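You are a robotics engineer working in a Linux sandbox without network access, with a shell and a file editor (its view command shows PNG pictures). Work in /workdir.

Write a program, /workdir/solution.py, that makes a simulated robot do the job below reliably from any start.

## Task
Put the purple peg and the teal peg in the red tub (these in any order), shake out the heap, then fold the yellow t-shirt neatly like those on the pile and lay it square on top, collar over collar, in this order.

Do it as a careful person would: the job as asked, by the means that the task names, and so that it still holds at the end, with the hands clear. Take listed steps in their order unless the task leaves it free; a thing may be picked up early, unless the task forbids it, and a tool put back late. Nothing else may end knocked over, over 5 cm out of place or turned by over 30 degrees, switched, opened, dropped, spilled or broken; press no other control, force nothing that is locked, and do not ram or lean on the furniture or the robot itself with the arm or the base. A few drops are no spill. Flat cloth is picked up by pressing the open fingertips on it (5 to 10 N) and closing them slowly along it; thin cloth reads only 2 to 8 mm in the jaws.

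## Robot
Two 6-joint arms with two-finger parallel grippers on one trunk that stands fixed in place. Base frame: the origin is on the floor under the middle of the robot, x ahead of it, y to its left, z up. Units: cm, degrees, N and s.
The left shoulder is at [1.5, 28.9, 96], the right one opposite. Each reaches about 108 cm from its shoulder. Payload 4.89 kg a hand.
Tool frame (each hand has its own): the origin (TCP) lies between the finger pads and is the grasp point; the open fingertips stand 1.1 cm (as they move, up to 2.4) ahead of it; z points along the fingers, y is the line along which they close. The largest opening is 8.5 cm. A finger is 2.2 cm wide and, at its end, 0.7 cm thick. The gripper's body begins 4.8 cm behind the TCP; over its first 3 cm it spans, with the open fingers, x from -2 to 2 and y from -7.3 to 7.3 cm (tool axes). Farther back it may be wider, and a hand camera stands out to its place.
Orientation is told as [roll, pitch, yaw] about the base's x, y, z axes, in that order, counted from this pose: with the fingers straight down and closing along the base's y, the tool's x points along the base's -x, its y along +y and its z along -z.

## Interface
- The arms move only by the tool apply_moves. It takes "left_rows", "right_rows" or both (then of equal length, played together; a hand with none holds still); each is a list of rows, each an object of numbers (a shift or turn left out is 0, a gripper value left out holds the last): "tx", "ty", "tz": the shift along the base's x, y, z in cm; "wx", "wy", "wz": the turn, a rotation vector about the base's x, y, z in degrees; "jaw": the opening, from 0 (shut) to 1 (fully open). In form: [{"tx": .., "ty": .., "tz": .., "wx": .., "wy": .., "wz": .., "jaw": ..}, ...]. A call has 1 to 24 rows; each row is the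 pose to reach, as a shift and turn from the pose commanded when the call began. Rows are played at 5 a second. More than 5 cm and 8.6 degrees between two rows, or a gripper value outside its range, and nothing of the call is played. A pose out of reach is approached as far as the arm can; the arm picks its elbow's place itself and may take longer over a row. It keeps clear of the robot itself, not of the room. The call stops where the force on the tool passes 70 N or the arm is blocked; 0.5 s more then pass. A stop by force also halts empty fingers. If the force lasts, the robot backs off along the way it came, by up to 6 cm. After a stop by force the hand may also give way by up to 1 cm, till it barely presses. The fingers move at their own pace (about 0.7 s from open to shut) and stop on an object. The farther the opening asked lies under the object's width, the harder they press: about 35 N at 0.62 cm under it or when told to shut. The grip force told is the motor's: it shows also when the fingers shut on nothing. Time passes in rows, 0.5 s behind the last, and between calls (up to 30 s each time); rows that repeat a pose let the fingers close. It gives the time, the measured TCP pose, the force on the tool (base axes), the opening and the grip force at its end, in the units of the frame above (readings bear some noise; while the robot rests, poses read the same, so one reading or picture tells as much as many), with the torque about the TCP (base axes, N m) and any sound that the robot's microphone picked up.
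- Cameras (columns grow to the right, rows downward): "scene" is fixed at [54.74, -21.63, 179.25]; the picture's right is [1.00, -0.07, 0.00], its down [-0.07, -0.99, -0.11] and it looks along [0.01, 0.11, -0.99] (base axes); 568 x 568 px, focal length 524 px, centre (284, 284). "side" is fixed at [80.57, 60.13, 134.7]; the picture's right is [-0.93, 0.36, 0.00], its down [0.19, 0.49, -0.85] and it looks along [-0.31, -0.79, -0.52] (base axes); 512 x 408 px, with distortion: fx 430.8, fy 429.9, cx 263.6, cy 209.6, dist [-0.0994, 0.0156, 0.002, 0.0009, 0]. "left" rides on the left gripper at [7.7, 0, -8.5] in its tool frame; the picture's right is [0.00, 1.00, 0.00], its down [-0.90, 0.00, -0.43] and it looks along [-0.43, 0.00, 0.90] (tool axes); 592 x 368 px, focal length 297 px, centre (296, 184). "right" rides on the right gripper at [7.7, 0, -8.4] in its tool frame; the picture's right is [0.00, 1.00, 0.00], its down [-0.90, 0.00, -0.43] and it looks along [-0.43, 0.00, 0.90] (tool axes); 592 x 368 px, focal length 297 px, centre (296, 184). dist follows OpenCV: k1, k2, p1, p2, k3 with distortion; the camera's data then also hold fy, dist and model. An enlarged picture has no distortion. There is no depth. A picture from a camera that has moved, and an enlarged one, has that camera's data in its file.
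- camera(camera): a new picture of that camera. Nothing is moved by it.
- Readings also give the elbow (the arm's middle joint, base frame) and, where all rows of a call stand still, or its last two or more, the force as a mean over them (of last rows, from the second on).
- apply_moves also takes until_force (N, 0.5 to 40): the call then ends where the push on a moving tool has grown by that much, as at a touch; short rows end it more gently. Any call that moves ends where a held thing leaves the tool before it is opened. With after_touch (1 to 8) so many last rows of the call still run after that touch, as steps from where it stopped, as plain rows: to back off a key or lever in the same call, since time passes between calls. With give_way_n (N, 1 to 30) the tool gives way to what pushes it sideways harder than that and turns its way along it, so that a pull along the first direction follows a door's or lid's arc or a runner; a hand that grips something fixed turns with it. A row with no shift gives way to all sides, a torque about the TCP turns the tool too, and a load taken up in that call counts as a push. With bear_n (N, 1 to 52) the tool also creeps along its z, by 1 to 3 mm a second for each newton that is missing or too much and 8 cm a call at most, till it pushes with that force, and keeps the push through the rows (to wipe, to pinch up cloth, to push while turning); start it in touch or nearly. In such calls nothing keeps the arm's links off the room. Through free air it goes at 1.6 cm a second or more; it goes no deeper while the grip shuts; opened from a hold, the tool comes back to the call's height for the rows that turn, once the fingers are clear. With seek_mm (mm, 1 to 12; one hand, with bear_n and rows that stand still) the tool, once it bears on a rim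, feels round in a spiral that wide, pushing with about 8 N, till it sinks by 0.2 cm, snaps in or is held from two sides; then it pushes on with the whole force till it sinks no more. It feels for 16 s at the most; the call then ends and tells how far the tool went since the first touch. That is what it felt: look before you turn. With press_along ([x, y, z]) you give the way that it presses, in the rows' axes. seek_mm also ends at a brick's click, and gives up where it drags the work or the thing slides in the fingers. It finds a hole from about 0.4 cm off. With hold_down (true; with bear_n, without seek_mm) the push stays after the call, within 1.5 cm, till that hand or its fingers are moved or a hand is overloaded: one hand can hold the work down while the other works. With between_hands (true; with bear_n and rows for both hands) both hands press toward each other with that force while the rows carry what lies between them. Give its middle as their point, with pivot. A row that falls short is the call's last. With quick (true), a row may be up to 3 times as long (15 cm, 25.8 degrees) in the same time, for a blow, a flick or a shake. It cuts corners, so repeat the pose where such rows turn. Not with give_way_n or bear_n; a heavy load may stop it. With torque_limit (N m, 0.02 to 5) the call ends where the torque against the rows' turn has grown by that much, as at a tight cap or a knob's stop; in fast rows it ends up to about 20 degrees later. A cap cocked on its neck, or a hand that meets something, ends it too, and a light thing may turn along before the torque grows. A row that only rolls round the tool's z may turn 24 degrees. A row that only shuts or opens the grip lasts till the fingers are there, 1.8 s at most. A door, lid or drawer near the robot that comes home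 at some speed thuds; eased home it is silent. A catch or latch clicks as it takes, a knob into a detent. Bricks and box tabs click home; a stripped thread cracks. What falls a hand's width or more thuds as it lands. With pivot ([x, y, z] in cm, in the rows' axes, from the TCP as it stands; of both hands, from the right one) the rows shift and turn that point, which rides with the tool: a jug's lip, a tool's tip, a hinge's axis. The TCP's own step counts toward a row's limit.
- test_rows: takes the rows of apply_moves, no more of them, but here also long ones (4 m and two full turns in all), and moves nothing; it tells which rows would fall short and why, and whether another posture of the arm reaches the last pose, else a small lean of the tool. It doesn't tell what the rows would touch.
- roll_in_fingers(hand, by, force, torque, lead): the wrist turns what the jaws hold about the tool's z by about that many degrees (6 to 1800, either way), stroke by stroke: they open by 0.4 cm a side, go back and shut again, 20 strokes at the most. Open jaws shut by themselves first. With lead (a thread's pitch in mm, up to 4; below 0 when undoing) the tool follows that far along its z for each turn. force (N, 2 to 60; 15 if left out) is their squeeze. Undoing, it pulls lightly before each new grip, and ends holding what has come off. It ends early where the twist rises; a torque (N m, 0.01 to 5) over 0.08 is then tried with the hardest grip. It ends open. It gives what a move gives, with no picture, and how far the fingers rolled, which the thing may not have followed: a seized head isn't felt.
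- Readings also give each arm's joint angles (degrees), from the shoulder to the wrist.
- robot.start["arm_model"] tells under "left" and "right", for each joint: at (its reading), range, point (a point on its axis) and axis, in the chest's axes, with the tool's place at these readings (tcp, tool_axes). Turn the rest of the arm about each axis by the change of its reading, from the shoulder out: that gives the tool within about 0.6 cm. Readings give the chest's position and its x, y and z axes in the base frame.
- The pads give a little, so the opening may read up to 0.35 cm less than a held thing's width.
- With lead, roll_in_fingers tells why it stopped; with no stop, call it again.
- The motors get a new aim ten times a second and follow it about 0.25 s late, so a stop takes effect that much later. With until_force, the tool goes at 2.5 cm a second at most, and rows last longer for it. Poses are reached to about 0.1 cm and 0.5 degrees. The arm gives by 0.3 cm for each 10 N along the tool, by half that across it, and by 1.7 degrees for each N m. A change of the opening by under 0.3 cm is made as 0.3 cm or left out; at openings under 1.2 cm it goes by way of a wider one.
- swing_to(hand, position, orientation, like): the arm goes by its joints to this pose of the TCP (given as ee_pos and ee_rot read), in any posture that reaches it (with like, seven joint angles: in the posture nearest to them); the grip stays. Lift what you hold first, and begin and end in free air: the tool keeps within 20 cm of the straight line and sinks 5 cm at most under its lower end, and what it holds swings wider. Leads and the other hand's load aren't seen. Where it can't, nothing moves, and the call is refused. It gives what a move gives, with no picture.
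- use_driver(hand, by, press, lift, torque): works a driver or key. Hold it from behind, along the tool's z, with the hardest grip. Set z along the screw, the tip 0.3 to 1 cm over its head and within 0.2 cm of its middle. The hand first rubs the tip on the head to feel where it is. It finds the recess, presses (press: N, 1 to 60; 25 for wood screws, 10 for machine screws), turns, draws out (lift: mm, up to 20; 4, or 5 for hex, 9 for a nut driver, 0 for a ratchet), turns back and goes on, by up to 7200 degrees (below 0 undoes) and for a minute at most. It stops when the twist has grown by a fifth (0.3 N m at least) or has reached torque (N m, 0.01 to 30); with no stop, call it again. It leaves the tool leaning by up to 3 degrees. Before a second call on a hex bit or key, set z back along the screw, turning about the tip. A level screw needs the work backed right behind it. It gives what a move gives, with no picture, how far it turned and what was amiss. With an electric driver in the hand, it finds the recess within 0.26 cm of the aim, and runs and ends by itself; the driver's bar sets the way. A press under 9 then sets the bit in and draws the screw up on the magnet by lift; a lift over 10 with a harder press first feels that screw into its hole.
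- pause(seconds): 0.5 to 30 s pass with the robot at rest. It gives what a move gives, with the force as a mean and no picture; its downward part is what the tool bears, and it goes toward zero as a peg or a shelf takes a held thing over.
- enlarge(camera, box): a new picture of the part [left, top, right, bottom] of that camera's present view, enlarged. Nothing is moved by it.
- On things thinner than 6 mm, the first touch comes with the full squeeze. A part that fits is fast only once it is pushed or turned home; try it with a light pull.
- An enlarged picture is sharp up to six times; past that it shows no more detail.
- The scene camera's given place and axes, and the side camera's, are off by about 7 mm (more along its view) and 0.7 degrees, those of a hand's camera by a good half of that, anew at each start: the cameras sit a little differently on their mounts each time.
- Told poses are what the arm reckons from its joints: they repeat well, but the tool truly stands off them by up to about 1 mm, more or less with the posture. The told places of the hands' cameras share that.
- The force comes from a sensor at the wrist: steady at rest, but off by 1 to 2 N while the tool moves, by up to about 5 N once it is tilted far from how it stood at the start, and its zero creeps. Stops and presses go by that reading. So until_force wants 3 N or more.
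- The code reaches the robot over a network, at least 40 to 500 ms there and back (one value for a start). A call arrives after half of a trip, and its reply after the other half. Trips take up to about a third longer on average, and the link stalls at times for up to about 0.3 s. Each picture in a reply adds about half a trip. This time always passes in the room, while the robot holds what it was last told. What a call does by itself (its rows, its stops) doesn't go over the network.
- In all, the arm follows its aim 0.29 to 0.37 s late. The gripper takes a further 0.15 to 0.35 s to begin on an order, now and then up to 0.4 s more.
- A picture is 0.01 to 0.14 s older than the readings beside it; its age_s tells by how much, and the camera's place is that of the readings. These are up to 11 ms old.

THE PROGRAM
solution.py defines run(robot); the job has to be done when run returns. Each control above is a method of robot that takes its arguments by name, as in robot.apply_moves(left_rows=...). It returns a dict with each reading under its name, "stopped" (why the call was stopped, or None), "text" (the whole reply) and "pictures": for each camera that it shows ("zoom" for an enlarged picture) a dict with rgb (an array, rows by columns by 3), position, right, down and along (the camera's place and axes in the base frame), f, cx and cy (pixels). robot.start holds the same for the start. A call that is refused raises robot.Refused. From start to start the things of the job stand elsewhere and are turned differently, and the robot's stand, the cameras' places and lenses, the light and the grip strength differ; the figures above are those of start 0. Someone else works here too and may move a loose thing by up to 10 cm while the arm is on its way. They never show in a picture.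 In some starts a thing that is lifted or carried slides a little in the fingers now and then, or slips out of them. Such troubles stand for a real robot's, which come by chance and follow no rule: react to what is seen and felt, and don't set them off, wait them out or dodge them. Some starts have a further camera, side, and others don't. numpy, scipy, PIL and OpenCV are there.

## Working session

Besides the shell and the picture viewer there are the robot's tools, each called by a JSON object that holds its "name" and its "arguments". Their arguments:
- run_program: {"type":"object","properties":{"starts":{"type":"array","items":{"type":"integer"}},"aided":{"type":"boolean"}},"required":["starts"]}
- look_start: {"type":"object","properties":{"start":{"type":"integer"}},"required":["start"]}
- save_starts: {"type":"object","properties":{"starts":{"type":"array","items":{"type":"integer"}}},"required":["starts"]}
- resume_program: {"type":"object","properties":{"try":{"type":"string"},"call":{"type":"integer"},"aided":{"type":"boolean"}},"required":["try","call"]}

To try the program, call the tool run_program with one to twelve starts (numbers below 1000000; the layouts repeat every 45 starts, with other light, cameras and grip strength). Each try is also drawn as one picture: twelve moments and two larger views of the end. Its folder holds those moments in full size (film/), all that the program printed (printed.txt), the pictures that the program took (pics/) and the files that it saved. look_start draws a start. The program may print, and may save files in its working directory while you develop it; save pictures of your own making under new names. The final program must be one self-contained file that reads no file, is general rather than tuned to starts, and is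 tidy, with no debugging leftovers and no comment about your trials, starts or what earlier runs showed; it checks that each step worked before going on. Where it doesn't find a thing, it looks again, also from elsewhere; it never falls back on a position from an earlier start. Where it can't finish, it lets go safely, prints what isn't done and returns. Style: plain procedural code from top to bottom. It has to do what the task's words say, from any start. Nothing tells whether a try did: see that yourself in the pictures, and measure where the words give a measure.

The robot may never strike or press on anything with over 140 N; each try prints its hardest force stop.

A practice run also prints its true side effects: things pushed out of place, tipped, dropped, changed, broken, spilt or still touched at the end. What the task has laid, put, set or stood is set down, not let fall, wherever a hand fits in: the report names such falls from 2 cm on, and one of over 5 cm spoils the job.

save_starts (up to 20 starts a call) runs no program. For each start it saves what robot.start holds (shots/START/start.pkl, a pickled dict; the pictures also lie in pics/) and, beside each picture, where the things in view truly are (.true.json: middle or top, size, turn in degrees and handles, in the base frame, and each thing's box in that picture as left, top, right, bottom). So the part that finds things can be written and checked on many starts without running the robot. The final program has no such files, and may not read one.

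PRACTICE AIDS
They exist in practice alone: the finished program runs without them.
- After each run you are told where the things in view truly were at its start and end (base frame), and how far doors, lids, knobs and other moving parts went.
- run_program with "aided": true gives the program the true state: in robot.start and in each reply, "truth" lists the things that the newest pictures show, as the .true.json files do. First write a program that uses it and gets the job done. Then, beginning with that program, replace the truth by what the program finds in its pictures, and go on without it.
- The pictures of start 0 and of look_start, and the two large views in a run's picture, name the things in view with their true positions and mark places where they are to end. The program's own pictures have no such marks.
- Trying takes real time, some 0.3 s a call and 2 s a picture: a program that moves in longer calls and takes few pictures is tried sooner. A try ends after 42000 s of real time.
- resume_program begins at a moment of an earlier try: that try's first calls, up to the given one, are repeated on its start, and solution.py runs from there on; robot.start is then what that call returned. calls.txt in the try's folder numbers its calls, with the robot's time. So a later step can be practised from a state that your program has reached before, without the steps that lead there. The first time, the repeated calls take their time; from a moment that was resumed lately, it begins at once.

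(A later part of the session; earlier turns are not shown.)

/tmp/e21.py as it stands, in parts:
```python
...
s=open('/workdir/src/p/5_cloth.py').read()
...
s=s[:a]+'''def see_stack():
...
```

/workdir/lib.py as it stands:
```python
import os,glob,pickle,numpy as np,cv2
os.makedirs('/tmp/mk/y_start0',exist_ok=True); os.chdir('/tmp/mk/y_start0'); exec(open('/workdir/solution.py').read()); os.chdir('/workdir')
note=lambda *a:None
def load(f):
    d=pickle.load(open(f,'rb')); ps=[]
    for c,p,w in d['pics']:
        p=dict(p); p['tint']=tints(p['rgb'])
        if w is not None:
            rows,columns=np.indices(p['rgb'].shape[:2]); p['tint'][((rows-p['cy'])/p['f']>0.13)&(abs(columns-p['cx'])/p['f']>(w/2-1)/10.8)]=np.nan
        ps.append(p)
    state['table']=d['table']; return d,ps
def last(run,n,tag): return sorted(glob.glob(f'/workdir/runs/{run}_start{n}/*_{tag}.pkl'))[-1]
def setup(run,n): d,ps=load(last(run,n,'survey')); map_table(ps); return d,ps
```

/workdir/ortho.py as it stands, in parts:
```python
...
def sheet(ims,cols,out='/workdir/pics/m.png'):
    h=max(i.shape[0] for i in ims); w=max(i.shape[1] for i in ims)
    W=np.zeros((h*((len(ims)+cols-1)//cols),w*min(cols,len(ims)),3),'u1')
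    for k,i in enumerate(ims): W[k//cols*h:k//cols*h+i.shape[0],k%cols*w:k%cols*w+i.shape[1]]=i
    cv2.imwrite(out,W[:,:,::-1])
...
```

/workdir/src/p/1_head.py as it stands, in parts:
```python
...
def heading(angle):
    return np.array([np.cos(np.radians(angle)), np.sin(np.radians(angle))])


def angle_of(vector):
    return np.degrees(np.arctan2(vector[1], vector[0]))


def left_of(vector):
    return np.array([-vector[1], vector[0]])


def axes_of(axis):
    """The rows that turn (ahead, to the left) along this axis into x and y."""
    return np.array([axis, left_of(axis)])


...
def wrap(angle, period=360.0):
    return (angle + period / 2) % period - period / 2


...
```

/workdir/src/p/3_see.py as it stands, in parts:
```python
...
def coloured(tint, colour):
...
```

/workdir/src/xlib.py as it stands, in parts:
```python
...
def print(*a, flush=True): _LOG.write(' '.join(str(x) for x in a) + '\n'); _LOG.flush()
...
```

```bash
cd /workdir; ls runs | awk -F_ '{print $1}' | sort | uniq -c; for s in 551 573 565 570 543; do echo == $s; grep -nE "^(inset|drag|DRAG|END|drawn|error|TUG|path|misfit|pile|laid|bundle|site|flip)" runs/022_start$s/log.txt | tail -28 | cut -c1-260; done
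```

```text
     12 013
     12 014
     12 015
     12 016
     12 017
     12 018
     12 019
     12 020
     12 021
     12 022
== 551
38:pile {origin:[101.  -38.6] axis:<35.8> width:17.41 length:20.96 middle:[110.1 -32. ] area:356.6 height:4}
43:pile felt {origin:[101.  -38.5] axis:<35.9> width:17.28 length:20.79 middle:[109.9 -32. ] area:350.9 height:4.234}
47:site 0.7412 [ 74. -19.] 90
62:site 0.3528 [63.  1.] 0
111:bundle {origin:[82.2  1.9] axis:<-3.1> width:17.16 length:21.18 middle:[92.8  1.4] area:352.6}
115:site 0.2833 [88.  0.] 125
119:flip -51.89 {left:[  78.8   24.3   99.2 -145.    -8.6    7.3    0. ] right:[68.3 16.9 99.2 35.  -8.6 12.3  0. ]} {left:[  91.6    6.2   75.6 -145.     6.4    2.3    0. ] right:[81.  -1.2 75.6 35.  -8.6 12.3  0. ]}
127:pile {origin:[100.9 -38.7] axis:<35.9> width:17.27 length:20.99 middle:[110.  -32.1] area:352.3 height:4.234}
129:bundle {origin:[89.5 -1.2] axis:<128.9> width:17.73 length:23.37 middle:[82.2  7.9] area:391.4}
131:inset 2.3
136:path miss 15.8 slant 53.57 34.44 reach 108.8
137:drag [-8.6 -6.1] [105.9 -43.4] held [93.   5.  74.8 38.9 24.9 20.1  0. ] stop [114.  -28.6] -43.86 -77.14 16.93
144:DRAG [114.  -28.6  88.8  -4.9  57.   10.6   0. ] error -12.9 miss 15.85 swerve -1.5
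147:END [109.9 -43.9  79.9 -38.2  35.   -0.5   0. ]
152:drawn -2.921
153:laid {origin:[105.  -39.9] axis:<43.1> width:17.2 length:21.1 middle:[112.7 -32.7] area:339.1}
155:error [ 4.2 -0.5  5.1] [1 5.2 2.69] 18.95 3.595
160:TUG 1 [5.2 2.7] [104.6 -33.6  79.1 -36.9  22.4 -16.8   0. ] [ 98.8 -34.4  79.9 -36.9  22.4 -16.8   0. ]
165:drawn -0.6906
166:laid {origin:[100.6 -39.5] axis:<38.6> width:17.89 length:20.89 middle:[108.7 -32.9] area:363.2}
168:error [1.2 1.1 0.7] [-1 2.6 0.47] 2.798 0.4032
173:TUG -1 [2.6 0.5] [106.8 -43.1  79.3 -41.4  27.  -23.8   0. ] [105.  -45.   79.9 -41.4  27.  -23.8   0. ]
178:laid {origin:[ 99.4 -40.4] axis:<34.5> width:17.98 length:21.24 middle:[108.2 -34.4] area:375.1}
180:error [-0.3 -0.1 -3.4] None 0.5559 -0.4441
181:misfit 0.9392 [-11.   -9.8  10.5   9.6]
== 573
69:pile felt {origin:[ 97.9 -48. ] axis:<25.1> width:17.25 length:20.91 middle:[108.  -43.3] area:351.1 height:3.618}
73:site 1.011 [ 76. -21.] 90
88:site 0.2305 [62. -5.] 0
137:bundle {origin:[78.9 -5.9] axis:<1.8> width:16.55 length:21.26 middle:[89.5 -5.6] area:345.1}
141:site 0.5078 [ 81. -13.] 125
145:flip -56.76 {left:[  71.7   11.3   99.3 -145.    -8.6    7.3    0. ] right:[61.3  4.1 99.3 35.  -8.6 12.3  0. ]} {left:[  84.5   -6.9   75.6 -145.     6.4    2.3    0. ] right:[ 74.1 -14.2  75.6  35.   -8.6  12.3   0. ]}
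153:pile {origin:[ 97.9 -48. ] axis:<25.1> width:17.22 length:20.91 middle:[108.  -43.3] area:351.9 height:3.618}
155:bundle {origin:[ 82.4 -12.8] axis:<131.3> width:17.18 length:22.84 middle:[74.9 -4.2] area:386.9}
157:inset 2.3
162:path miss 16.09 slant 64.64 33.83 reach 108.8
163:drag [-8.6 -5.7] [101.7 -53.4] held [85.6 -6.9 74.7 41.3 24.  21.1  0. ] stop [114.8 -43.7] -50.47 -90.01 16.34
167:DRAG [114.8 -43.7  88.1  -9.2  57.7   9.3   0. ] error -17.65 miss 16.14 swerve -1.5
170:END [104.1 -53.7  79.2 -48.7  19.6  -4.1   0. ]
175:drawn -5.664
176:laid {origin:[101.8 -49.9] axis:<24.7> width:16.99 length:18.01 middle:[110.  -46.1] area:286.2}
178:error [ 5.3 -1.2 -2.4] [1 7.4 1.03] 29.73 3.665
183:TUG 1 [7.4 1. ] [102.8 -43.3  78.5 -55.3  15.9 -23.    0. ] [ 95.7 -45.5  79.2 -55.3  15.9 -23.    0. ]
188:drawn -0.7983
189:laid {origin:[ 96.5 -50.7] axis:<27.1> width:17.24 length:20.13 middle:[105.4 -46.1] area:331.9}
191:error [1.9 0.9 0. ] [-1 3.2 0.79] 4.515 0.3333
196:TUG -1 [3.2 0.8] [102.3 -54.8  78.4 -52.9  14.5 -19.1   0. ] [ 99.7 -56.9  79.2 -52.9  14.5 -19.1   0. ]
201:drawn 5.928
202:laid {origin:[ 95.5 -51.5] axis:<21.8> width:17.67 length:19.91 middle:[104.8 -47.8] area:343.5}
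204:error [ 0.8 -0.8 -5.3] [1 2.4 -0.72] 2.345 0.4675
209:TUG 1 [ 2.4 -0.7] [ 95.8 -44.8  78.  -68.2   0.    0.    0. ] [ 94.  -46.5  79.2 -68.2   0.    0.    0. ]
214:drawn 11.33
215:laid {origin:[ 95.4 -51.9] axis:<37.9> width:16.93 length:19.51 middle:[103.1 -46. ] area:322.6}
217:misfit 2.606 [-10.2  -6.9  10.5  12. ]
== 565
51:pile {origin:[101.2 -43.6] axis:<46.5> width:16.95 length:20.77 middle:[108.8 -35.6] area:346.8 height:4}
55:pile {origin:[101.2 -43.8] axis:<47.1> width:16.91 length:20.79 middle:[108.8 -35.7] area:346.8 height:4}
60:pile felt {origin:[101.2 -43.8] axis:<47.1> width:16.92 length:20.79 middle:[108.8 -35.7] area:347.1 height:3.969}
64:site 1.134 [ 76. -20.] 90
79:site 0.3988 [64.  1.] 0
128:bundle {origin:[78.3  3.5] axis:<0.4> width:17.5 length:21.69 middle:[89.1  3.6] area:365.1}
132:site 0.1902 [87.  0.] 125
136:flip -55.42 {left:[  77.7   24.8   99.7 -145.    -8.6    7.3    0. ] right:[66.9 17.3 99.7 35.  -8.6 12.3  0. ]} {left:[  90.7    6.2   75.6 -145.     6.4    7.3    0. ] right:[79.9 -1.3 75.6 35.  -8.6 12.3  0. ]}
144:pile {origin:[101.2 -43.8] axis:<46.8> width:16.88 length:20.9 middle:[108.8 -35.7] area:346.1 height:3.969}
146:bundle {origin:[88.9 -1.1] axis:<133.9> width:16.84 length:22.76 middle:[81.   7.1] area:372.6}
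148:inset 2.3
153:path miss 5.496 slant 46.57 46.57 reach 108.8
154:drag [-8.8 -5.8] [106.6 -47.6] held [92.   4.9 74.7 43.9 23.  22.2  0. ] stop [114.3 -32. ] -47.91 -81.68 17.41
157:DRAG [114.3 -32.   88.4  -4.   56.8  10.9   0. ] error -11.06 miss 5.498 swerve -0.1773
160:END [107.3 -46.8  79.5 -37.7  25.   -0.3   0. ]
165:drawn -1.834
166:laid {origin:[103.6 -43.1] axis:<48.2> width:16.8 length:20.8 middle:[110.5 -35.4] area:325.1}
168:error [ 2.7 -0.3 -0.6] [1 3.8 0.61] 7.471 1.404
173:TUG 1 [3.8 0.6] [102.9 -36.2  78.7 -41.8  17.9 -16.    0. ] [ 99.8 -38.6  79.5 -41.8  17.9 -16.    0. ]
178:drawn -0.5134
179:laid {origin:[102.  -43.6] axis:<50.7> width:17.99 length:20.77 middle:[108.6 -35.5] area:360.6}
181:error [0.7 0.9 1.9] [-1 2 -0.1] 1.532 0.3934
186:TUG -1 [ 2.  -0.1] [108.2 -46.8  78.9 -29.3  27.9 -15.7   0. ] [106.8 -48.2  79.5 -29.3  27.9 -15.7   0. ]
191:laid {origin:[100.8 -44.1] axis:<45.0> width:17.56 length:21.39 middle:[108.4 -36.5] area:356.9}
193:error [ 0.2  0.1 -3.7] None 0.6214 -0.3786
194:misfit 0.4671 [-10.9  -9.1  11.3   9.4]
== 570
38:pile {origin:[ 99.2 -37.7] axis:<24.6> width:17.41 length:21 middle:[109.4 -33.1] area:358.2 height:4}
42:pile {origin:[ 99.1 -37.7] axis:<24.7> width:17.37 length:21.11 middle:[109.3 -33. ] area:358.1 height:4}
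47:pile felt {origin:[ 99.1 -37.7] axis:<24.7> width:17.35 length:21.11 middle:[109.4 -33. ] area:357.9 height:3.979}
51:site 0.7628 [ 74. -19.] 90
66:site 0.5669 [64.  0.] 0
115:bundle {origin:[80.7 -0.5] axis:<-2.0> width:16.42 length:20.88 middle:[91.2 -0.8] area:341}
119:site 0.1791 [88.  2.] 125
123:flip -53 {left:[  78.8   25.9   98.8 -145.    -8.6    7.3    0. ] right:[68.7 18.8 98.8 35.  -3.6 12.3  0. ]} {left:[  91.3    8.    75.6 -145.     6.4    7.3    0. ] right:[81.2  0.9 75.6 35.  -8.6 12.3  0. ]}
131:pile {origin:[ 99.2 -37.7] axis:<24.7> width:17.39 length:21 middle:[109.4 -33. ] area:358.5 height:3.979}
133:bundle {origin:[89.   0.8] axis:<128.2> width:16.95 length:22.79 middle:[82.   9.8] area:370.2}
135:inset 2.3
140:path miss 20.32 slant 62.77 38.2 reach 108.8
141:drag [-8.3 -5.6] [103.2 -42.8] held [92.2  6.7 74.7 38.2 25.1 19.8  0. ] stop [114.2 -30.5] -44.47 -83.12 16.51
150:DRAG [114.2 -30.5  88.4  -6.3  57.2  10.2   0. ] error -8.648 miss 20.43 swerve -1.5
153:END [108.7 -45.   79.5 -44.9  29.8  -2.8   0. ]
158:drawn -0.09177
159:laid {origin:[103.9 -42.8] axis:<48.2> width:17.52 length:21.18 middle:[111.  -34.9] area:344.6}
161:error [ 1.2 -1.4 21.5] [1 1.2 6.39] 21.9 0.4209
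166:TUG 1 [1.2 6.4] [103.5 -38.8  78.7 -41.8  17.9 -16.    0. ] [ 99.7 -33.5  79.5 -41.8  17.9 -16.    0. ]
171:laid {origin:[100.6 -39.8] axis:<35.0> width:17.7 length:21.13 middle:[109.2 -33.7] area:363.4}
173:error [-0.   0.2  8.4] [1 1.2 2.14] 2.827 1.695
178:TUG 1 [1.2 2.1] [100.2 -33.6  78.7 -55.   11.5 -16.4   0. ] [ 98.2 -32.1  79.5 -55.   11.5 -16.4   0. ]
183:laid {origin:[ 98.5 -37.9] axis:<27.7> width:17.97 length:21.12 middle:[107.9 -33. ] area:368.8}
185:error [-1.2  0.9  1. ] None 2.284 1.284
186:misfit 1.75 [-12.   -8.5   9.7  10.4]
== 543
39:pile {origin:[ 99.9 -56.5] axis:<36.5> width:17.35 length:21.05 middle:[108.9 -49.8] area:359.2 height:4}
44:pile felt {origin:[ 99.9 -56.6] axis:<36.6> width:17.34 length:21.09 middle:[108.9 -49.9] area:358.9 height:3.991}
48:site 1.636 [ 76. -23.] 86
63:site 1.237 [ 64. -12.] 4
112:bundle {origin:[ 77.4 -11.9] axis:<5.2> width:16.03 length:20.69 middle:[ 87.7 -10.9] area:331.2}
116:site 0.8062 [ 83. -14.] 125
120:flip -60.23 {left:[  73.7    9.7   98.7 -145.    -8.6    2.3    0. ] right:[63.9  2.8 98.7 35.  -8.6  7.3  0. ]} {left:[  86.2   -8.1   75.7 -145.    11.4    2.3    0. ] right:[ 76.4 -15.   75.7  35.   -8.6  12.3   0. ]}
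128:pile {origin:[ 99.9 -56.6] axis:<36.6> width:17.32 length:21.15 middle:[109.  -49.9] area:359.6 height:3.991}
130:bundle {origin:[ 85.5 -15.5] axis:<128.0> width:16.16 length:22.27 middle:[78.6 -6.8] area:349}
132:inset 2.3
137:path miss 9.834 slant 50.98 36.23 reach 108.8
138:drag [-7.9 -5.3] [105.1 -60.2] held [88.4 -9.8 74.8 38.  25.2 19.7  0. ] stop [114.7 -45.4] -46.35 -81.63 17.74
142:DRAG [114.7 -45.4  88.5  -8.3  57.6   9.6   0. ] error -25.42 miss 9.846 swerve 1.833
145:END [105.9 -59.6  79.6 -43.6  24.9  -2.3   0. ]
150:drawn -0.1337
151:laid {origin:[102.4 -55.6] axis:<39.0> width:16.57 length:20.68 middle:[110.5 -49.1] area:335.9}
153:error [ 1.9 -0.1  0.4] [1 2.6 0.47] 3.627 0.9487
158:TUG 1 [2.6 0.5] [102.1 -49.6  78.8 -51.   12.6 -15.6   0. ] [ 99.8 -50.8  79.6 -51.   12.6 -15.6   0. ]
163:laid {origin:[101.  -55.7] axis:<39.6> width:16.63 length:21.5 middle:[109.3 -48.9] area:352.1}
165:error [0.9 0.8 1. ] [-1 2 0.15] 1.616 0.2449
170:TUG -1 [2.  0.2] [106.7 -58.7  79.  -40.4  27.4 -23.3   0. ] [105.2 -60.   79.6 -40.4  27.4 -23.3   0. ]
175:laid {origin:[100.5 -56.4] axis:<35.3> width:16.99 length:21.28 middle:[109.1 -50.2] area:356.1}
177:error [-0.  -0.5 -3.3] None 0.6649 -0.3351
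178:misfit 0.9229 [-10.8  -9.6  10.8   8.6]
```

```bash
cd /workdir; for r in 013 014 015 016 017 018 019 020 021 022; do echo -n "$r: "; for d in runs/${r}_start*; do [ -f $d/log.txt ] && grep -o "clk [0-9.]* real [0-9]*" $d/log.txt | tail -1 | awk '{printf "%d/%d ", $2, $4}'; done; echo; done; cat score.py; ls runs/022_start551
```

```text
013: 290/8793 306/8931 278/8723 275/8562 265/7392 262/7806 276/8840 268/7957 303/8280 278/8146 222/5383 273/7846 
014: 336/10040 287/9839 270/8907 305/10114 275/9851 283/8910 298/9866 279/9109 305/9701 279/8518 307/10624 264/9001 
015: 265/6933 288/6860 288/7221 477/9513 314/7514 277/6963 336/7893 313/7570 307/7269 476/10435 321/7392 282/7313 
016: 269/6664 336/7605 196/3367 307/7855 304/6970 302/7270 280/7150 270/6470 287/7246 275/7171 302/7179 287/6753 
017: 399/9567 353/8099 428/9302 413/9671 441/9486 560/10590 423/9046 397/8826 370/8508 399/9060 406/8977 384/8723 
018: 298/7114 208/5515 264/6026 333/7039 301/6259 307/6714 305/7037 328/6828 283/6642 318/7023 329/7101 282/6783 
019: 303/6328 306/5821 295/6185 334/6812 640/12889 403/8298 614/11857 420/6894 297/6248 392/7643 292/6134 278/5607 
020: 304/6980 305/7177 330/6741 297/6770 485/9895 310/6667 448/8748 300/6225 291/6081 340/6664 371/6670 304/6785 
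021: 305/6563 303/6465 301/6053 306/6690 307/6465 366/7239 349/7220 307/6474 329/7106 456/9513 372/7308 354/7356 
022: 364/8263 272/6376 443/8281 320/7536 443/11801 383/7686 346/7458 309/6994 328/7583 294/6860 432/8817 397/7656 
"""score.py run [starts]: the laid shirt in the frame of the true pile"""
import sys,re
exec(open('/workdir/lib.py').read())
from ortho import sheet
def frame_view(p,c,ax,z,s=11,hw=16,hl=17):
    v,u=np.indices((2*hl*s,2*hw*s)); W=c+((hl-v/s)[...,None]*ax+(hw-u/s)[...,None]*left_of(ax))
    r=np.dstack([W,np.full(u.shape,z)])-p['position']; d=r@p['along']
    return cv2.remap(p['rgb'],(p['cx']+p['f']*(r@p['right'])/d).astype('f4'),(p['cy']+p['f']*(r@p['down'])/d).astype('f4'),cv2.INTER_CUBIC)
ims=[]
for run in sys.argv[1].split(','):
  for dname in sorted(glob.glob(f'/workdir/runs/{run}_start*'),key=lambda s:int(s.split('start')[-1])):
    n=dname.split('start')[-1]
    if len(sys.argv)>2 and n not in sys.argv[2].split(','): continue
    fs=sorted(glob.glob(dname+'/*_laid.pkl'))
    if not fs: print(n,'-'); continue
    setup(run,n)
    for f in (fs[:1] if run=='012' else fs):
        d,ps=load(f); pile=d['pile']; b=(d['truth'] or {}).get('folded blue t-shirt')
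        first=pickle.load(open(sorted(glob.glob(dname+'/*_pile.pkl'))[-1],'rb'))['truth']; b=(first or {}).get('folded blue t-shirt')
        c,ax=(np.array(b['centre'][:2]),heading(b['yaw']+90)) if b else (pile['middle'],pile['axis'])
        m=find_folded(ps,pile["height"]+1.0); P=(cells(m)-c)@axes_of(ax).T
        lo,hi=P.min(0)-.12,P.max(0)+.12; plo,phi=np.percentile(P,2,0),np.percentile(P,98,0); r=rectangle(P)
        t=(d['truth'] or {}).get('yellow t-shirt'); nk=axes_of(ax)@(np.array(t['neck'][:2])-c) if t else np.zeros(2)
        e=[-lo[0]-11.45,hi[0]-11.45,hi[1]-9.45,-lo[1]-9.45]
        txt='%.1fx%.1f f%+.1f c%+.1f l%+.1f r%+.1f fill%.2f'%(hi[1]-lo[1],hi[0]-lo[0],*e,len(P)*CELL**2/np.prod(hi-lo))
        print(run,n.ljust(4),txt,'own %.1fx%.1f a%+.0f fill %.2f'%(r['width'],r['length'],wrap(angle_of(r['axis']),90),len(P)*CELL**2/(r['width']+.25)/(r['length']+.25)),'out %.1f'%max((plo-lo).max(),(hi-phi).max()),'neck',nk.round(1),t and (round(t['neck'][2]-78.2,1),round(t['top_z']-78.2,1)),'seen pile off',(axes_of(ax)@(pile['middle']-c)).round(1),round(wrap(angle_of(pile['axis'])-angle_of(ax)),1))
        s=9; im=frame_view(ps[-1] if 'last' in sys.argv else ps[0],c,ax,d['table']+pile['height']+1.0,s).copy(); px=lambda q:(int((16-q[1])*s),int((17-q[0])*s))
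        cv2.rectangle(im,px((11.45,9.45)),px((-11.45,-9.45)),(0,0,0),1)
        if t:
            for q in t['own_corners']+[t['neck']]: cv2.circle(im,px(axes_of(ax)@(np.array(q[:2])-c)),2,(255,0,255),1)
        cv2.putText(im,run+'/'+n,(3,12),0,.42,(200,0,200)); cv2.putText(im,txt,(1,im.shape[0]-4),0,.37,(0,0,0)); ims.append(im)
sheet(ims,6 if len(ims)>12 else 4)
01_survey.pkl
02_peg.pkl
03_tub.pkl
04_peg.pkl
05_tub.pkl
06_pegs.pkl
07_pile.pkl
08_heap.pkl
09_site.png
10_lay1.pkl
11_site.png
12_lay2.pkl
13_side.pkl
14_side.pkl
15_bundle.pkl
16_site.png
17_pile.pkl
18_bundle.pkl
19_drag.pkl
20_laid.pkl
21_laid.pkl
22_laid.pkl
calls.txt
film
film.png
log.txt
pics
printed.txt
solution.py
```

```bash
cd /workdir; cat lib.py; cat > /tmp/shove.py <<'E'
import sys,re
exec(open('/workdir/lib.py').read())
for run in sys.argv[1].split(','):
  for dname in sorted(glob.glob(f'/workdir/runs/{run}_start*'),key=lambda s:int(s.split('start')[-1])):
    n=int(dname.split('start')[-1])
    fs=sorted(glob.glob(dname+'/*_laid.pkl')); pf=sorted(glob.glob(dname+'/*_pile.pkl'))
    if not fs: continue
    t0=pickle.load(open(pf[-1],'rb'))['truth']
    if not t0: continue
    b0=t0['folded blue t-shirt']; ax=heading(b0['yaw']+90)
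    out=[]
    for f in fs:
        t=pickle.load(open(f,'rb'))['truth']; b=t['folded blue t-shirt']
        d=axes_of(ax)@(np.array(b['centre'][:2])-b0['centre'][:2])
        out.append('(%+.1f %+.1f %+.0f)'%(*d,wrap(b['yaw']-b0['yaw'])))
    L=open(dname+'/log.txt').read()
    m=re.findall(r'^DRAG .*?error (\S+) miss (\S+) swerve (\S+)',L,re.M)
    pm=re.findall(r'^path miss (\S+) slant (\S+) (\S+) reach (\S+)',L,re.M)
    print(run,n,'L%d'%(n%45),'ax %.0f'%angle_of(ax),np.round(b0['centre'][:2]),m[-1:] ,pm[-1:],*out)
E
python3 /tmp/shove.py 015,016,018,019,020,021,022
```

```text
import os,glob,pickle,numpy as np,cv2
os.makedirs('/tmp/mk/y_start0',exist_ok=True); os.chdir('/tmp/mk/y_start0'); exec(open('/workdir/solution.py').read()); os.chdir('/workdir')
note=lambda *a:None
def load(f):
    d=pickle.load(open(f,'rb')); ps=[]
    for c,p,w in d['pics']:
        p=dict(p); p['tint']=tints(p['rgb'])
        if w is not None:
            rows,columns=np.indices(p['rgb'].shape[:2]); p['tint'][((rows-p['cy'])/p['f']>0.13)&(abs(columns-p['cx'])/p['f']>(w/2-1)/10.8)]=np.nan
        ps.append(p)
    state['table']=d['table']; return d,ps
def last(run,n,tag): return sorted(glob.glob(f'/workdir/runs/{run}_start{n}/*_{tag}.pkl'))[-1]
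def setup(run,n): d,ps=load(last(run,n,'survey')); map_table(ps); return d,ps
015 21 L21 ax 65 [101. -38.] [] [('0.438', '25.62', '9.952', '96.82')] (+0.0 +0.0 +0)
015 22 L22 ax 26 [ 98. -47.] [] [('1.066', '40.23', '39.98', '100.4')] (-0.3 -0.2 -1)
015 23 L23 ax 52 [ 99. -54.] [] [('0.6936', '26.86', '2.332', '96.93')] (+0.0 +0.0 -1)
015 24 L24 ax 53 [108. -47.] [] [('0.7009', '28.75', '12.34', '105.3')] (-0.1 -0.1 +0)
015 25 L25 ax 47 [108. -36.] [] [('2.281', '31.7', '31.7', '105.5')] (+0.0 +0.0 +0)
015 229 L4 ax 33 [ 99. -56.] [] [('0.9746', '34.13', '34.13', '100.6')] (+0.0 +0.0 +0)
015 230 L5 ax 49 [104. -47.] [] [('1.1', '31.72', '22.87', '102.7')] (-0.4 -0.3 -2)
015 233 L8 ax 47 [ 99. -46.] [] [('0.8624', '26.14', '24.47', '96.11')] (+0.0 +0.0 -1)
015 236 L11 ax 36 [110. -32.] [] [('14.85', '67.3', '66.54', '105.5')] (+0.0 +0.0 +0)
015 238 L13 ax 38 [ 99. -43.] [] [('0.9304', '27.7', '26.8', '98.22')] (-0.9 -0.7 -4)
015 239 L14 ax 23 [103. -44.] [] [('2.842', '54.57', '52.66', '105.5')] (+0.0 +0.0 +0)
016 270 L0 ax 53 [101. -44.] [] [('1.055', '29.7', '22.12', '102')] (-0.6 -0.2 -3)
016 273 L3 ax 36 [108. -50.] [] [('11.84', '56.38', '45.44', '107')] (-6.0 -3.1 -27)
016 278 L8 ax 47 [ 99. -46.] [] [('0.7501', '29.56', '21.03', '99.48')] (-1.7 -0.8 -13)
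016 283 L13 ax 38 [ 99. -43.] [] [('0.9043', '37.6', '24.97', '104.4')] (-2.7 -0.5 -4)
016 284 L14 ax 23 [103. -44.] [] [('3.518', '59.71', '55.93', '107')] (-0.7 -0.3 -6)
016 290 L20 ax 48 [ 96. -42.] [] [('1.217', '34.44', '25.9', '99.43')] (-2.2 -0.4 -14)
016 292 L22 ax 26 [ 98. -47.] [] [('1.899', '50.08', '32.23', '107')] (+0.1 -0.2 -3)
016 294 L24 ax 53 [108. -47.] [] [('3.007', '37.86', '33.07', '107')] (-1.6 -0.7 -2)
016 295 L25 ax 47 [108. -36.] [] [('5.223', '39.37', '37.99', '107')] (-1.5 -0.9 -8)
018 363 L3 ax 36 [108. -50.] [('-20.11', '6.58', '1.729')] [('6.576', '50.33', '32.08', '108.8')] (-0.1 -0.1 +0)
018 368 L8 ax 47 [ 99. -46.] [('-5.092', '1.231', '-0.06504')] [('1.231', '33.59', '25.35', '101.8')] (-0.1 -0.1 -1)
018 369 L9 ax 38 [100. -42.] [('-18.09', '1.311', '3.238')] [('1.311', '39', '22.07', '106.5')] (+0.0 +0.0 +0)
018 371 L11 ax 36 [110. -32.] [('-12.74', '15.88', '-1.5')] [('15.83', '53.35', '33.71', '108.8')] (-0.4 -0.8 -6)
018 373 L13 ax 38 [ 99. -43.] [('-12.45', '1.416', '1.751')] [('1.416', '39.71', '24.51', '105.5')] (+0.0 +0.0 +0)
018 376 L16 ax 52 [ 99. -52.] [('-6.038', '1.143', '0.2111')] [('1.143', '32.65', '22.2', '101.7')] (+0.0 +0.0 +0)
018 377 L17 ax 57 [ 98. -46.] [('-0.5543', '0.9849', '-1.134')] [('0.9849', '27.03', '19.59', '97.58')] (+0.0 +0.0 +0)
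018 380 L20 ax 48 [ 96. -42.] [('-12.95', '1.101', '1.999')] [('1.101', '31.06', '23', '98.7')] (-0.1 -0.1 +0)
018 385 L25 ax 47 [108. -36.] [('-16.75', '3.206', '2.164')] [('3.205', '39.41', '39.41', '108.8')] (+0.0 +0.0 +0)
018 386 L26 ax 44 [104. -37.] [('-20.77', '0.8226', '4.112')] [('0.8226', '36.26', '13.79', '108.3')] (+0.0 +0.0 +0)
018 389 L29 ax 67 [111. -50.] [('-35.21', '4.59', '5.5')] [('4.589', '46.8', '30.75', '108.8')] (+0.0 +0.0 +0)
019 406 L1 ax 44 [100. -44.] [('-10.21', '1.31', '1.218')] [('1.31', '36.41', '27.22', '104.2')] (+0.0 +0.0 +0)
019 407 L2 ax 57 [106. -41.] [('-3.279', '1.021', '-0.4492')] [('1.021', '27.53', '20.45', '105.9')] (-0.1 -0.1 -1)
019 408 L3 ax 36 [108. -50.] [('-8.686', '11.48', '-1.5')] [('11.46', '56.07', '28.99', '108.8')] (+0.0 +0.0 +0)
019 409 L4 ax 33 [ 99. -56.] [('-18.01', '1.62', '3.096')] [('1.62', '44.54', '22.14', '108')] (+0.0 +0.0 +0)
019 416 L11 ax 36 [110. -32.] [('-4.211', '12.89', '-1.5')] [('12.87', '78.63', '36.05', '108.8')] (+0.0 +0.0 +0) (+0.0 +0.0 +0)
019 420 L15 ax 34 [ 99. -54.] [('-12.93', '1.522', '1.834')] [('1.522', '41.37', '20.32', '106.9')] (+0.0 +0.0 +0)
019 424 L19 ax 43 [ 96. -47.] [('-12.35', '0.8302', '1.949')] [('0.8302', '33.74', '27.93', '99.26')] (+0.0 +0.0 +0)
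019 426 L21 ax 57 [101. -40.] [('-6.316', '0.4944', '0.5318')] [('0.4944', '22.14', '15.86', '99.21')] (+0.0 +0.0 +0) (+0.0 +0.0 +0)
019 431 L26 ax 44 [104. -37.] [('-20.91', '1.64', '3.833')] [('1.64', '38.91', '27.17', '108.8')] (+0.0 +0.0 +0)
019 434 L29 ax 67 [111. -50.] [('-31.25', '4.533', '5.371')] [('4.532', '47.65', '29.85', '108.8')] (+0.0 +0.0 +0)
020 30 L30 ax 25 [109. -33.] [('-10.76', '12.84', '-1.5')] [('12.81', '66.93', '64.49', '108.8')] (-0.4 -1.0 -10)
020 31 L31 ax 50 [108. -38.] [('-14.65', '0.7833', '1.519')] [('0.7833', '31.31', '13.27', '108.8')] (-0.3 -0.1 +0)
020 32 L32 ax 52 [107. -34.] [('-15.51', '4.268', '-0.2706')] [('4.267', '50.21', '35.83', '108.8')] (-1.1 -0.4 -9)
020 33 L33 ax 25 [108. -43.] [('-5.798', '15.76', '-1.5')] [('15.71', '66.44', '35.73', '108.8')] (+0.0 +0.0 +0)
020 34 L34 ax 25 [104. -49.] [('-23.83', '4.235', '2.085')] [('4.234', '58.46', '43.95', '108.8')] (-0.8 -0.5 -8)
020 453 L3 ax 36 [108. -50.] [('-11.48', '9.749', '-1.5')] [('9.737', '52.55', '37.19', '108.8')] (-1.2 -0.8 -10)
020 461 L11 ax 32 [110. -32.] [('-1.15', '14.28', '-1.5')] [('14.24', '78.36', '36.99', '108.8')] (+0.0 +0.0 +0) (+0.0 +0.0 +0)
020 463 L13 ax 38 [ 99. -43.] [('-14.7', '0.9342', '2.674')] [('0.9341', '41.39', '29.64', '104.9')] (-0.1 +0.1 -1)
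020 471 L21 ax 65 [101. -38.] [('3.612', '0.5504', '-1.5')] [('0.5504', '23.11', '2.743', '99.76')] (+0.0 +0.0 +0)
020 475 L25 ax 47 [108. -36.] [('-13.61', '2.851', '-0.3487')] [('2.851', '36.58', '35.69', '108.8')] (+0.0 +0.0 +0)
020 476 L26 ax 44 [104. -37.] [('-25.53', '1.502', '4.037')] [('1.502', '37.2', '27.98', '108.8')] (+0.0 +0.0 +0)
020 479 L29 ax 67 [111. -50.] [('-27.28', '5.673', '3.98')] [('5.671', '51.99', '26.41', '108.8')] (+0.0 +0.0 +0)
021 497 L2 ax 57 [106. -41.] [('-13.25', '1.071', '2.087')] [('1.071', '32.01', '21.49', '107.6')] (+0.0 +0.0 +0) (+0.0 +0.0 +0)
021 498 L3 ax 36 [108. -50.] [('-17.11', '8.364', '0.2734')] [('8.357', '50.71', '39.12', '108.8')] (-0.1 -0.1 +0) (+0.0 +0.0 +0)
021 506 L11 ax 36 [110. -32.] [('-10.6', '17.09', '-1.5')] [('17.02', '54.46', '34.3', '108.8')] (+0.0 +0.0 +0) (+0.0 +0.0 +0)
021 514 L19 ax 43 [ 96. -47.] [('-11.84', '0.8611', '1.807')] [('0.861', '36.71', '5.615', '100.4')] (-1.2 -0.3 -6) (-1.2 -0.3 -6)
021 516 L21 ax 65 [101. -38.] [('-6.754', '0.5506', '0.6225')] [('0.5506', '25.48', '7.972', '100.3')] (+0.0 +0.0 +0) (+0.0 +0.0 +0)
021 520 L25 ax 47 [108. -36.] [('-12.19', '4.866', '0.3561')] [('4.864', '46.78', '42.74', '108.8')] (+0.0 +0.0 +0) (+0.0 +0.0 +0) (+0.1 -0.0 +1)
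021 524 L29 ax 67 [111. -50.] [('-22.63', '7.386', '2.066')] [('7.381', '54.76', '25.92', '108.8')] (+0.0 +0.0 +0) (+0.0 +0.0 +0)
021 525 L30 ax 25 [109. -33.] [('-8.219', '20.73', '-1.5')] [('20.62', '67.11', '35.95', '108.8')] (+0.0 +0.0 +0) (+0.2 -0.1 -1)
021 526 L31 ax 50 [108. -38.] [('-16.75', '3.387', '2.095')] [('3.386', '39.86', '35.88', '108.8')] (+0.0 +0.0 +0) (+0.0 +0.0 +0) (+0.1 -0.1 +0)
021 528 L33 ax 25 [108. -43.] [('-12.86', '14.96', '-1.5')] [('14.92', '64.73', '35.01', '108.8')] (-0.1 -0.5 -5) (-0.1 -0.5 -5)
021 529 L34 ax 25 [104. -49.] [('-28.18', '6.643', '3.773')] [('6.639', '73.24', '44.57', '108.8')] (-3.0 +0.3 -13) (-3.0 +0.3 -13) (-3.0 +0.3 -14)
022 543 L3 ax 36 [108. -50.] [('-25.42', '9.846', '1.833')] [('9.834', '50.98', '36.23', '108.8')] (-0.1 -0.0 +0) (-0.1 -0.0 +0) (-0.1 -0.1 +0)
022 545 L5 ax 49 [104. -47.] [('-8.052', '1.254', '0.6848')] [('1.254', '35.21', '26.41', '106')] (+0.0 +0.0 +0)
022 551 L11 ax 36 [110. -32.] [('-12.9', '15.85', '-1.5')] [('15.8', '53.57', '34.44', '108.8')] (-1.8 -1.9 -19) (-1.8 -1.9 -19) (-1.8 -2.0 -19)
022 553 L13 ax 38 [ 99. -43.] [('-7.828', '0.8982', '0.7643')] [('0.8982', '35.95', '25.85', '104.6')] (-0.3 -0.1 -3) (-0.3 -0.1 -3)
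022 565 L25 ax 47 [108. -36.] [('-11.06', '5.498', '-0.1773')] [('5.496', '46.57', '46.57', '108.8')] (-1.3 -0.8 -11) (-1.3 -0.8 -11) (-1.3 -0.8 -10)
022 569 L29 ax 67 [111. -50.] [('-26.38', '6.737', '3.275')] [('6.734', '52.32', '30.29', '108.8')] (+0.0 +0.0 +0)
022 570 L30 ax 25 [109. -33.] [('-8.648', '20.43', '-1.5')] [('20.32', '62.77', '38.2', '108.8')] (+0.0 +0.0 -1) (+0.0 +0.0 -1) (+0.0 +0.0 -1)
022 572 L32 ax 52 [107. -34.] [('-17.52', '2.3', '2.711')] [('2.3', '43.85', '30.2', '108.8')] (+0.0 +0.0 +0) (+0.0 +0.0 +0)
022 573 L33 ax 25 [108. -43.] [('-17.65', '16.14', '-1.5')] [('16.09', '64.64', '33.83', '108.8')] (-4.1 -2.1 -33) (-4.1 -2.1 -33) (-4.1 -2.1 -33) (-3.2 -2.7 -32)
022 574 L34 ax 25 [104. -49.] [('-25.28', '3.829', '4.112')] [('3.828', '54.79', '41.31', '108.8')] (+0.0 +0.0 +0) (+0.0 +0.0 +0)
```

```bash
cd /workdir; ls bak; tail -32 runs/022_start573/calls.txt | cut -c1-200; for r in 018 019 020 021; do echo "=== $r"; sed -n '/^def draw_onto_pile/,/^def /p' $(ls -d runs/${r}_start* | head -1)/solution.py | grep -v '#dev' | tail -22; grep -E "^(DRAG_|LOOK_|SWERV|OVERSH|CRAMP|HEADING|TURN_PER)" $(ls -d runs/${r}_start* | head -1)/solution.py | cut -c1-45 | tr '\n' ';'; done
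```

```text
p_014
p_015
p_016
p_017
p_018
p_019
p_020
p_021
p_022
160 369.7 s apply_moves
161 372.3 s apply_moves
162 375.6 s apply_moves
163 377.2 s apply_moves
164 378.8 s apply_moves
165 381.1 s apply_moves
166 381.4 s camera
167 384.8 s apply_moves
168 385.1 s camera
169 389.1 s apply_moves
170 391.1 s apply_moves
171 393.4 s apply_moves
172 395.7 s apply_moves
173 397.5 s apply_moves
174 399.1 s apply_moves
175 401.7 s apply_moves
176 401.9 s camera
177 405.4 s apply_moves
178 405.7 s camera
179 410.3 s apply_moves
180 412.2 s apply_moves
181 418.5 s apply_moves
182 420.5 s apply_moves
183 422.2 s apply_moves
184 423.8 s apply_moves
185 426.2 s apply_moves
186 426.5 s camera
187 429.9 s apply_moves
188 430.2 s camera
189 430.8 s camera
190 431.2 s camera
191 432.5 s apply_moves
=== 018
        goal = pile["middle"] + (corner - OVERSHOOT) @ axes_of(pile["axis"])
        if np.linalg.norm(goal - ARM_FOOT["right"][:2]) < MAX_REACH:
            break
    turn = wrap(angle_of(pile["axis"]) - angle_of(axis))
    pinch_edge({"right": grip}, axis, turn, FOLD_OPENING, 0.15, -CORNER_PITCH * left_of(axis))
    yaw, lean = state["right"][3], (12, -DRAG_PITCH) @ axes_of(axis)
    places, turns, last = drag_path(corner, axis, goal, pile["axis"])
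    to_go = np.linalg.norm(places - goal, axis=1)
    stop = max(abs(to_go - LOOK_DISTANCE).argmin(), 2)
    drag(places[:stop + 1], turns, yaw, lean, goal, pile["height"])

    collar_half = (folded["middle"] + (folded["length"] / 2 - 5.5) * axis - places[0]) @ axes_of(heading(turns[stop]))
    error = trailing_error(places[stop] + collar_half, heading(angle_of(axis) + turns[stop]))
    swerve = np.clip((HEADING_AIM - error - 1.5 * (turns[-1] - turn)) / TURN_PER_SWERVE, -1.5, 5.5)
    shares = np.array([0.85, 0.65, 0.45, 0.33, 0.22, 0.11, 0])
    rest = np.column_stack([np.interp(-shares * to_go[stop], -to_go[stop:], each[stop:]) for each in (*places.T, turns)])
    bend = np.interp(shares, (0, 0.35, 0.7, 1), (0, 1, 1, 0))[:, None] * swerve * left_of(-last)
    drag(within_reach("right", rest[:, :2] + bend, DRAG_REACH), rest[:, 2], yaw, lean, goal, pile["height"], 4.9)
    release({"right": 2.0 * last}, 4.0)


def see_stack():
DRAG_PITCH = 16.0;DRAG_REACH = 108.8;DRAG_CENTRE = 2.5;LOOK_DISTANCE = 17.0;HEADING_AIM = -3.5;TURN_PER_SWERVE = 3.9;OVERSHOOT = np.array([1.1, 0.25]);DRAG_LIFT = 10.0;DRAG_DESCENT = 1.6;DRAG_SPREAD = 8.0            # the mean dista;=== 019
    turn = wrap(angle_of(pile["axis"]) - angle_of(axis))
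    pinch_edge({"right": grip}, axis, turn, FOLD_OPENING, 0.15, -CORNER_PITCH * left_of(axis))
    yaw, lean = state["right"][3], (12, -DRAG_PITCH) @ axes_of(axis)
    places, turns, last = drag_path(corner, axis, goal, pile["axis"])
    to_go = np.linalg.norm(places - goal, axis=1)
    stop = max(abs(to_go - LOOK_DISTANCE).argmin(), 2)
    drag(places[:stop + 1], turns, yaw, lean, goal, pile["height"])

    collar_half = (folded["middle"] + (folded["length"] / 2 - 5.5) * axis - places[0]) @ axes_of(heading(turns[stop]))
    error = trailing_error(places[stop] + collar_half, heading(angle_of(axis) + turns[stop]))
    swerve = np.clip((HEADING_AIM - error - 1.5 * (turns[-1] - turn)) / TURN_PER_SWERVE, -1.5, 5.5)
    shares = np.array([0.85, 0.65, 0.45, 0.33, 0.22, 0.11, 0])
    rest = np.column_stack([np.interp(-shares * to_go[stop], -to_go[stop:], each[stop:]) for each in (*places.T, turns)])
    bend = np.interp(shares, (0, 0.35, 0.7, 1), (0, 1, 1, 0))[:, None] * swerve * left_of(-last)
    cramped = np.interp(reach_to("right", places).max(), (MAX_REACH, DRAG_REACH), (0, 1))
    bend += cramped * (1 - shares)[:, None] * CRAMPED_SHIFT @ axes_of(pile["axis"])
    way = within_reach("right", rest[:, :2] + bend, DRAG_REACH)
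    drag(way, rest[:, 2], yaw, lean, way[-1], pile["height"], 4.9)
    release({"right": 2.0 * last}, 4.0)


def see_stack():
DRAG_PITCH = 16.0            # and as it draw;DRAG_REACH = 108.8           # of the fingert;DRAG_LIFT = 10.5             # how high over ;DRAG_DESCENT = 1.6           # the slope at w;DRAG_CENTRE = 2.5            # how far toward;DRAG_SPREAD = 8.0            # the mean dista;LOOK_DISTANCE = 17.0         # how far before;HEADING_AIM = -3.5           # the trailing e;TURN_PER_SWERVE = 3.9        # degrees that i;OVERSHOOT = np.array([1.6, 0.1])       # how ;CRAMPED_SHIFT = np.array([1.3, -0.9])  # rece;=== 020
    places, turns, last = drag_path(corner, axis, goal, pile["axis"])
    to_go = np.linalg.norm(places - goal, axis=1)
    stop = max(abs(to_go - LOOK_DISTANCE).argmin(), 2)
    poses = drag_poses(places, turns, yaw, lean, pile["height"])
    drag(poses[:stop + 1])

    collar_half = (folded["middle"] + (folded["length"] / 2 - 5.5) * axis - places[0]) @ axes_of(heading(turns[stop]))
    error = trailing_error(places[stop] + collar_half, heading(angle_of(axis) + turns[stop]))
    righting = np.hypot(*poses[stop]["right"][4:6]) - np.hypot(*poses[-1]["right"][4:6])
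    to_come = 1.5 * (turns[-1] - turn) + TURN_PER_RIGHTING * max(righting - 7, 0)
    swerve = np.clip((HEADING_AIM - error - to_come) / TURN_PER_SWERVE, -1.5, 5.5)
    shares = np.array([0.85, 0.65, 0.45, 0.33, 0.22, 0.11, 0])
    rest = np.column_stack([np.interp(-shares * to_go[stop], -to_go[stop:], each[stop:]) for each in (*places.T, turns)])
    bend = np.interp(shares, (0, 0.35, 0.7, 1), (0, 1, 1, 0))[:, None] * swerve * left_of(-last)
    cramped = np.interp(reach_to("right", places).max(), (DRAG_REACH - 2, DRAG_REACH), (0, 1))
    bend += cramped * (OVERSHOOT[0] - CRAMPED_OVERSHOOT) * (1 - shares)[:, None] * pile["axis"]
    way = within_reach("right", rest[:, :2] + bend, DRAG_REACH)
    drag(drag_poses(way, rest[:, 2], yaw, lean, pile["height"]), 4.9)
    release({"right": 2.0 * last}, 4.0)


def see_stack():
DRAG_PITCH = 16.0            # and as it draw;DRAG_REACH = 108.8           # of the fingert;DRAG_LIFT = 11.0             # how high over ;DRAG_DESCENT = 1.6           # the slope at w;DRAG_CENTRE = 2.5            # how far toward;DRAG_SPREAD = 8.0            # the mean dista;LOOK_DISTANCE = 17.0         # how far before;HEADING_AIM = -2.0           # the trailing e;TURN_PER_SWERVE = 3.9        # degrees that i;TURN_PER_RIGHTING = 0.33     # and for each d;OVERSHOOT = np.array([1.8, 0.4])  # how far t;CRAMPED_OVERSHOOT = 0.6      # and ahead, whe;=== 021
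    yaw, lean = state["right"][3], (12, -DRAG_PITCH) @ axes_of(axis)
    places, turns, last = drag_path(corner, axis, goal, pile["axis"])
    to_go = np.linalg.norm(places - goal, axis=1)
    stop = max(abs(to_go - LOOK_DISTANCE).argmin(), 2)
    drag(drag_poses(places, turns, yaw, lean, pile["height"])[:stop + 1])

    collar_half = (folded["middle"] + (folded["length"] / 2 - 5.5) * axis - places[0]) @ axes_of(heading(turns[stop]))
    error = trailing_error(places[stop] + collar_half, heading(angle_of(axis) + turns[stop]))
    wanted = (HEADING_AIM - error - 1.5 * (turns[-1] - turn)) / TURN_PER_SWERVE
    swerve = np.clip(wanted, *SWERVES)
    shares = np.array([0.85, 0.65, 0.45, 0.33, 0.22, 0.11, 0])
    rest = np.column_stack([np.interp(-shares * to_go[stop], -to_go[stop:], each[stop:]) for each in (*places.T, turns)])
    bend = np.interp(shares, (0, 0.35, 0.7, 1), (0, 1, 1, 0))[:, None] * swerve * left_of(-last)
    cramped = np.interp(reach_to("right", places).max(), (DRAG_REACH - 2, DRAG_REACH), (0, 1))
    bend += cramped * (OVERSHOOT[0] - CRAMPED_OVERSHOOT) * (1 - shares)[:, None] * pile["axis"]
    bend += np.clip(0.7 * (wanted - swerve), -3, 0) * left_of(pile["axis"])
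    way = within_reach("right", rest[:, :2] + bend, DRAG_REACH)
    drag(drag_poses(way, rest[:, 2], yaw, lean, pile["height"]), 4.9)
    release({"right": 2.0 * last}, 4.0)


def see_stack():
DRAG_PITCH = 16.0            # and as it draw;DRAG_REACH = 108.8           # of the fingert;DRAG_LIFT = 10.5             # how high over ;DRAG_DESCENT = 1.6           # the slope at w;DRAG_CENTRE = 2.5            # how far toward;DRAG_SPREAD = 8.0            # the mean dista;LOOK_DISTANCE = 17.0         # how far before;HEADING_AIM = -3.5           # the trailing e;TURN_PER_SWERVE = 3.9        # degrees that i;SWERVES = (-1.5, 5.5)        # the most by wh;OVERSHOOT = np.array([1.4, 0.7])  # how far t;CRAMPED_OVERSHOOT = 0.3      # and ahead, whe;
```

```bash
cd /workdir; cat > /tmp/dragpics.py <<'E'
import sys,re
exec(open('/workdir/lib.py').read())
from ortho import sheet
def frame_view(p,c,ax,z,s=7,hw=26,hl=26):
    v,u=np.indices((2*hl*s,2*hw*s)); W=c+((hl+4-v/s)[...,None]*ax+(hw+4-u/s)[...,None]*left_of(ax))
    r=np.dstack([W,np.full(u.shape,z)])-p['position']; d=r@p['along']
    return cv2.remap(p['rgb'],(p['cx']+p['f']*(r@p['right'])/d).astype('f4'),(p['cy']+p['f']*(r@p['down'])/d).astype('f4'),cv2.INTER_CUBIC)
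ims=[]
for a in sys.argv[1:]:
    run,n=a.split('/')
    d,ps=load(last(run,n,'drag')); p=ps[-1]
    im=p['rgb'].copy(); ys,xs=np.nonzero(coloured(p['tint'],'yellow')); cx,cy=int(np.median(xs)),int(np.median(ys))
    im=cv2.copyMakeBorder(im,100,100,100,100,0)[cy+100-75:cy+100+65,cx+100-75:cx+100+105]
    im=cv2.resize(im,None,fx=2.2,fy=2.2,interpolation=cv2.INTER_CUBIC)
    cv2.putText(im,a,(3,14),0,.5,(200,0,200)); ims.append(im)
sheet(ims,4)
E
python3 /tmp/dragpics.py 022/573 022/551 022/565 021/529 022/543 022/570 022/574 022/572 020/30 020/453 021/498 021/520
```

```text
(no output)
```

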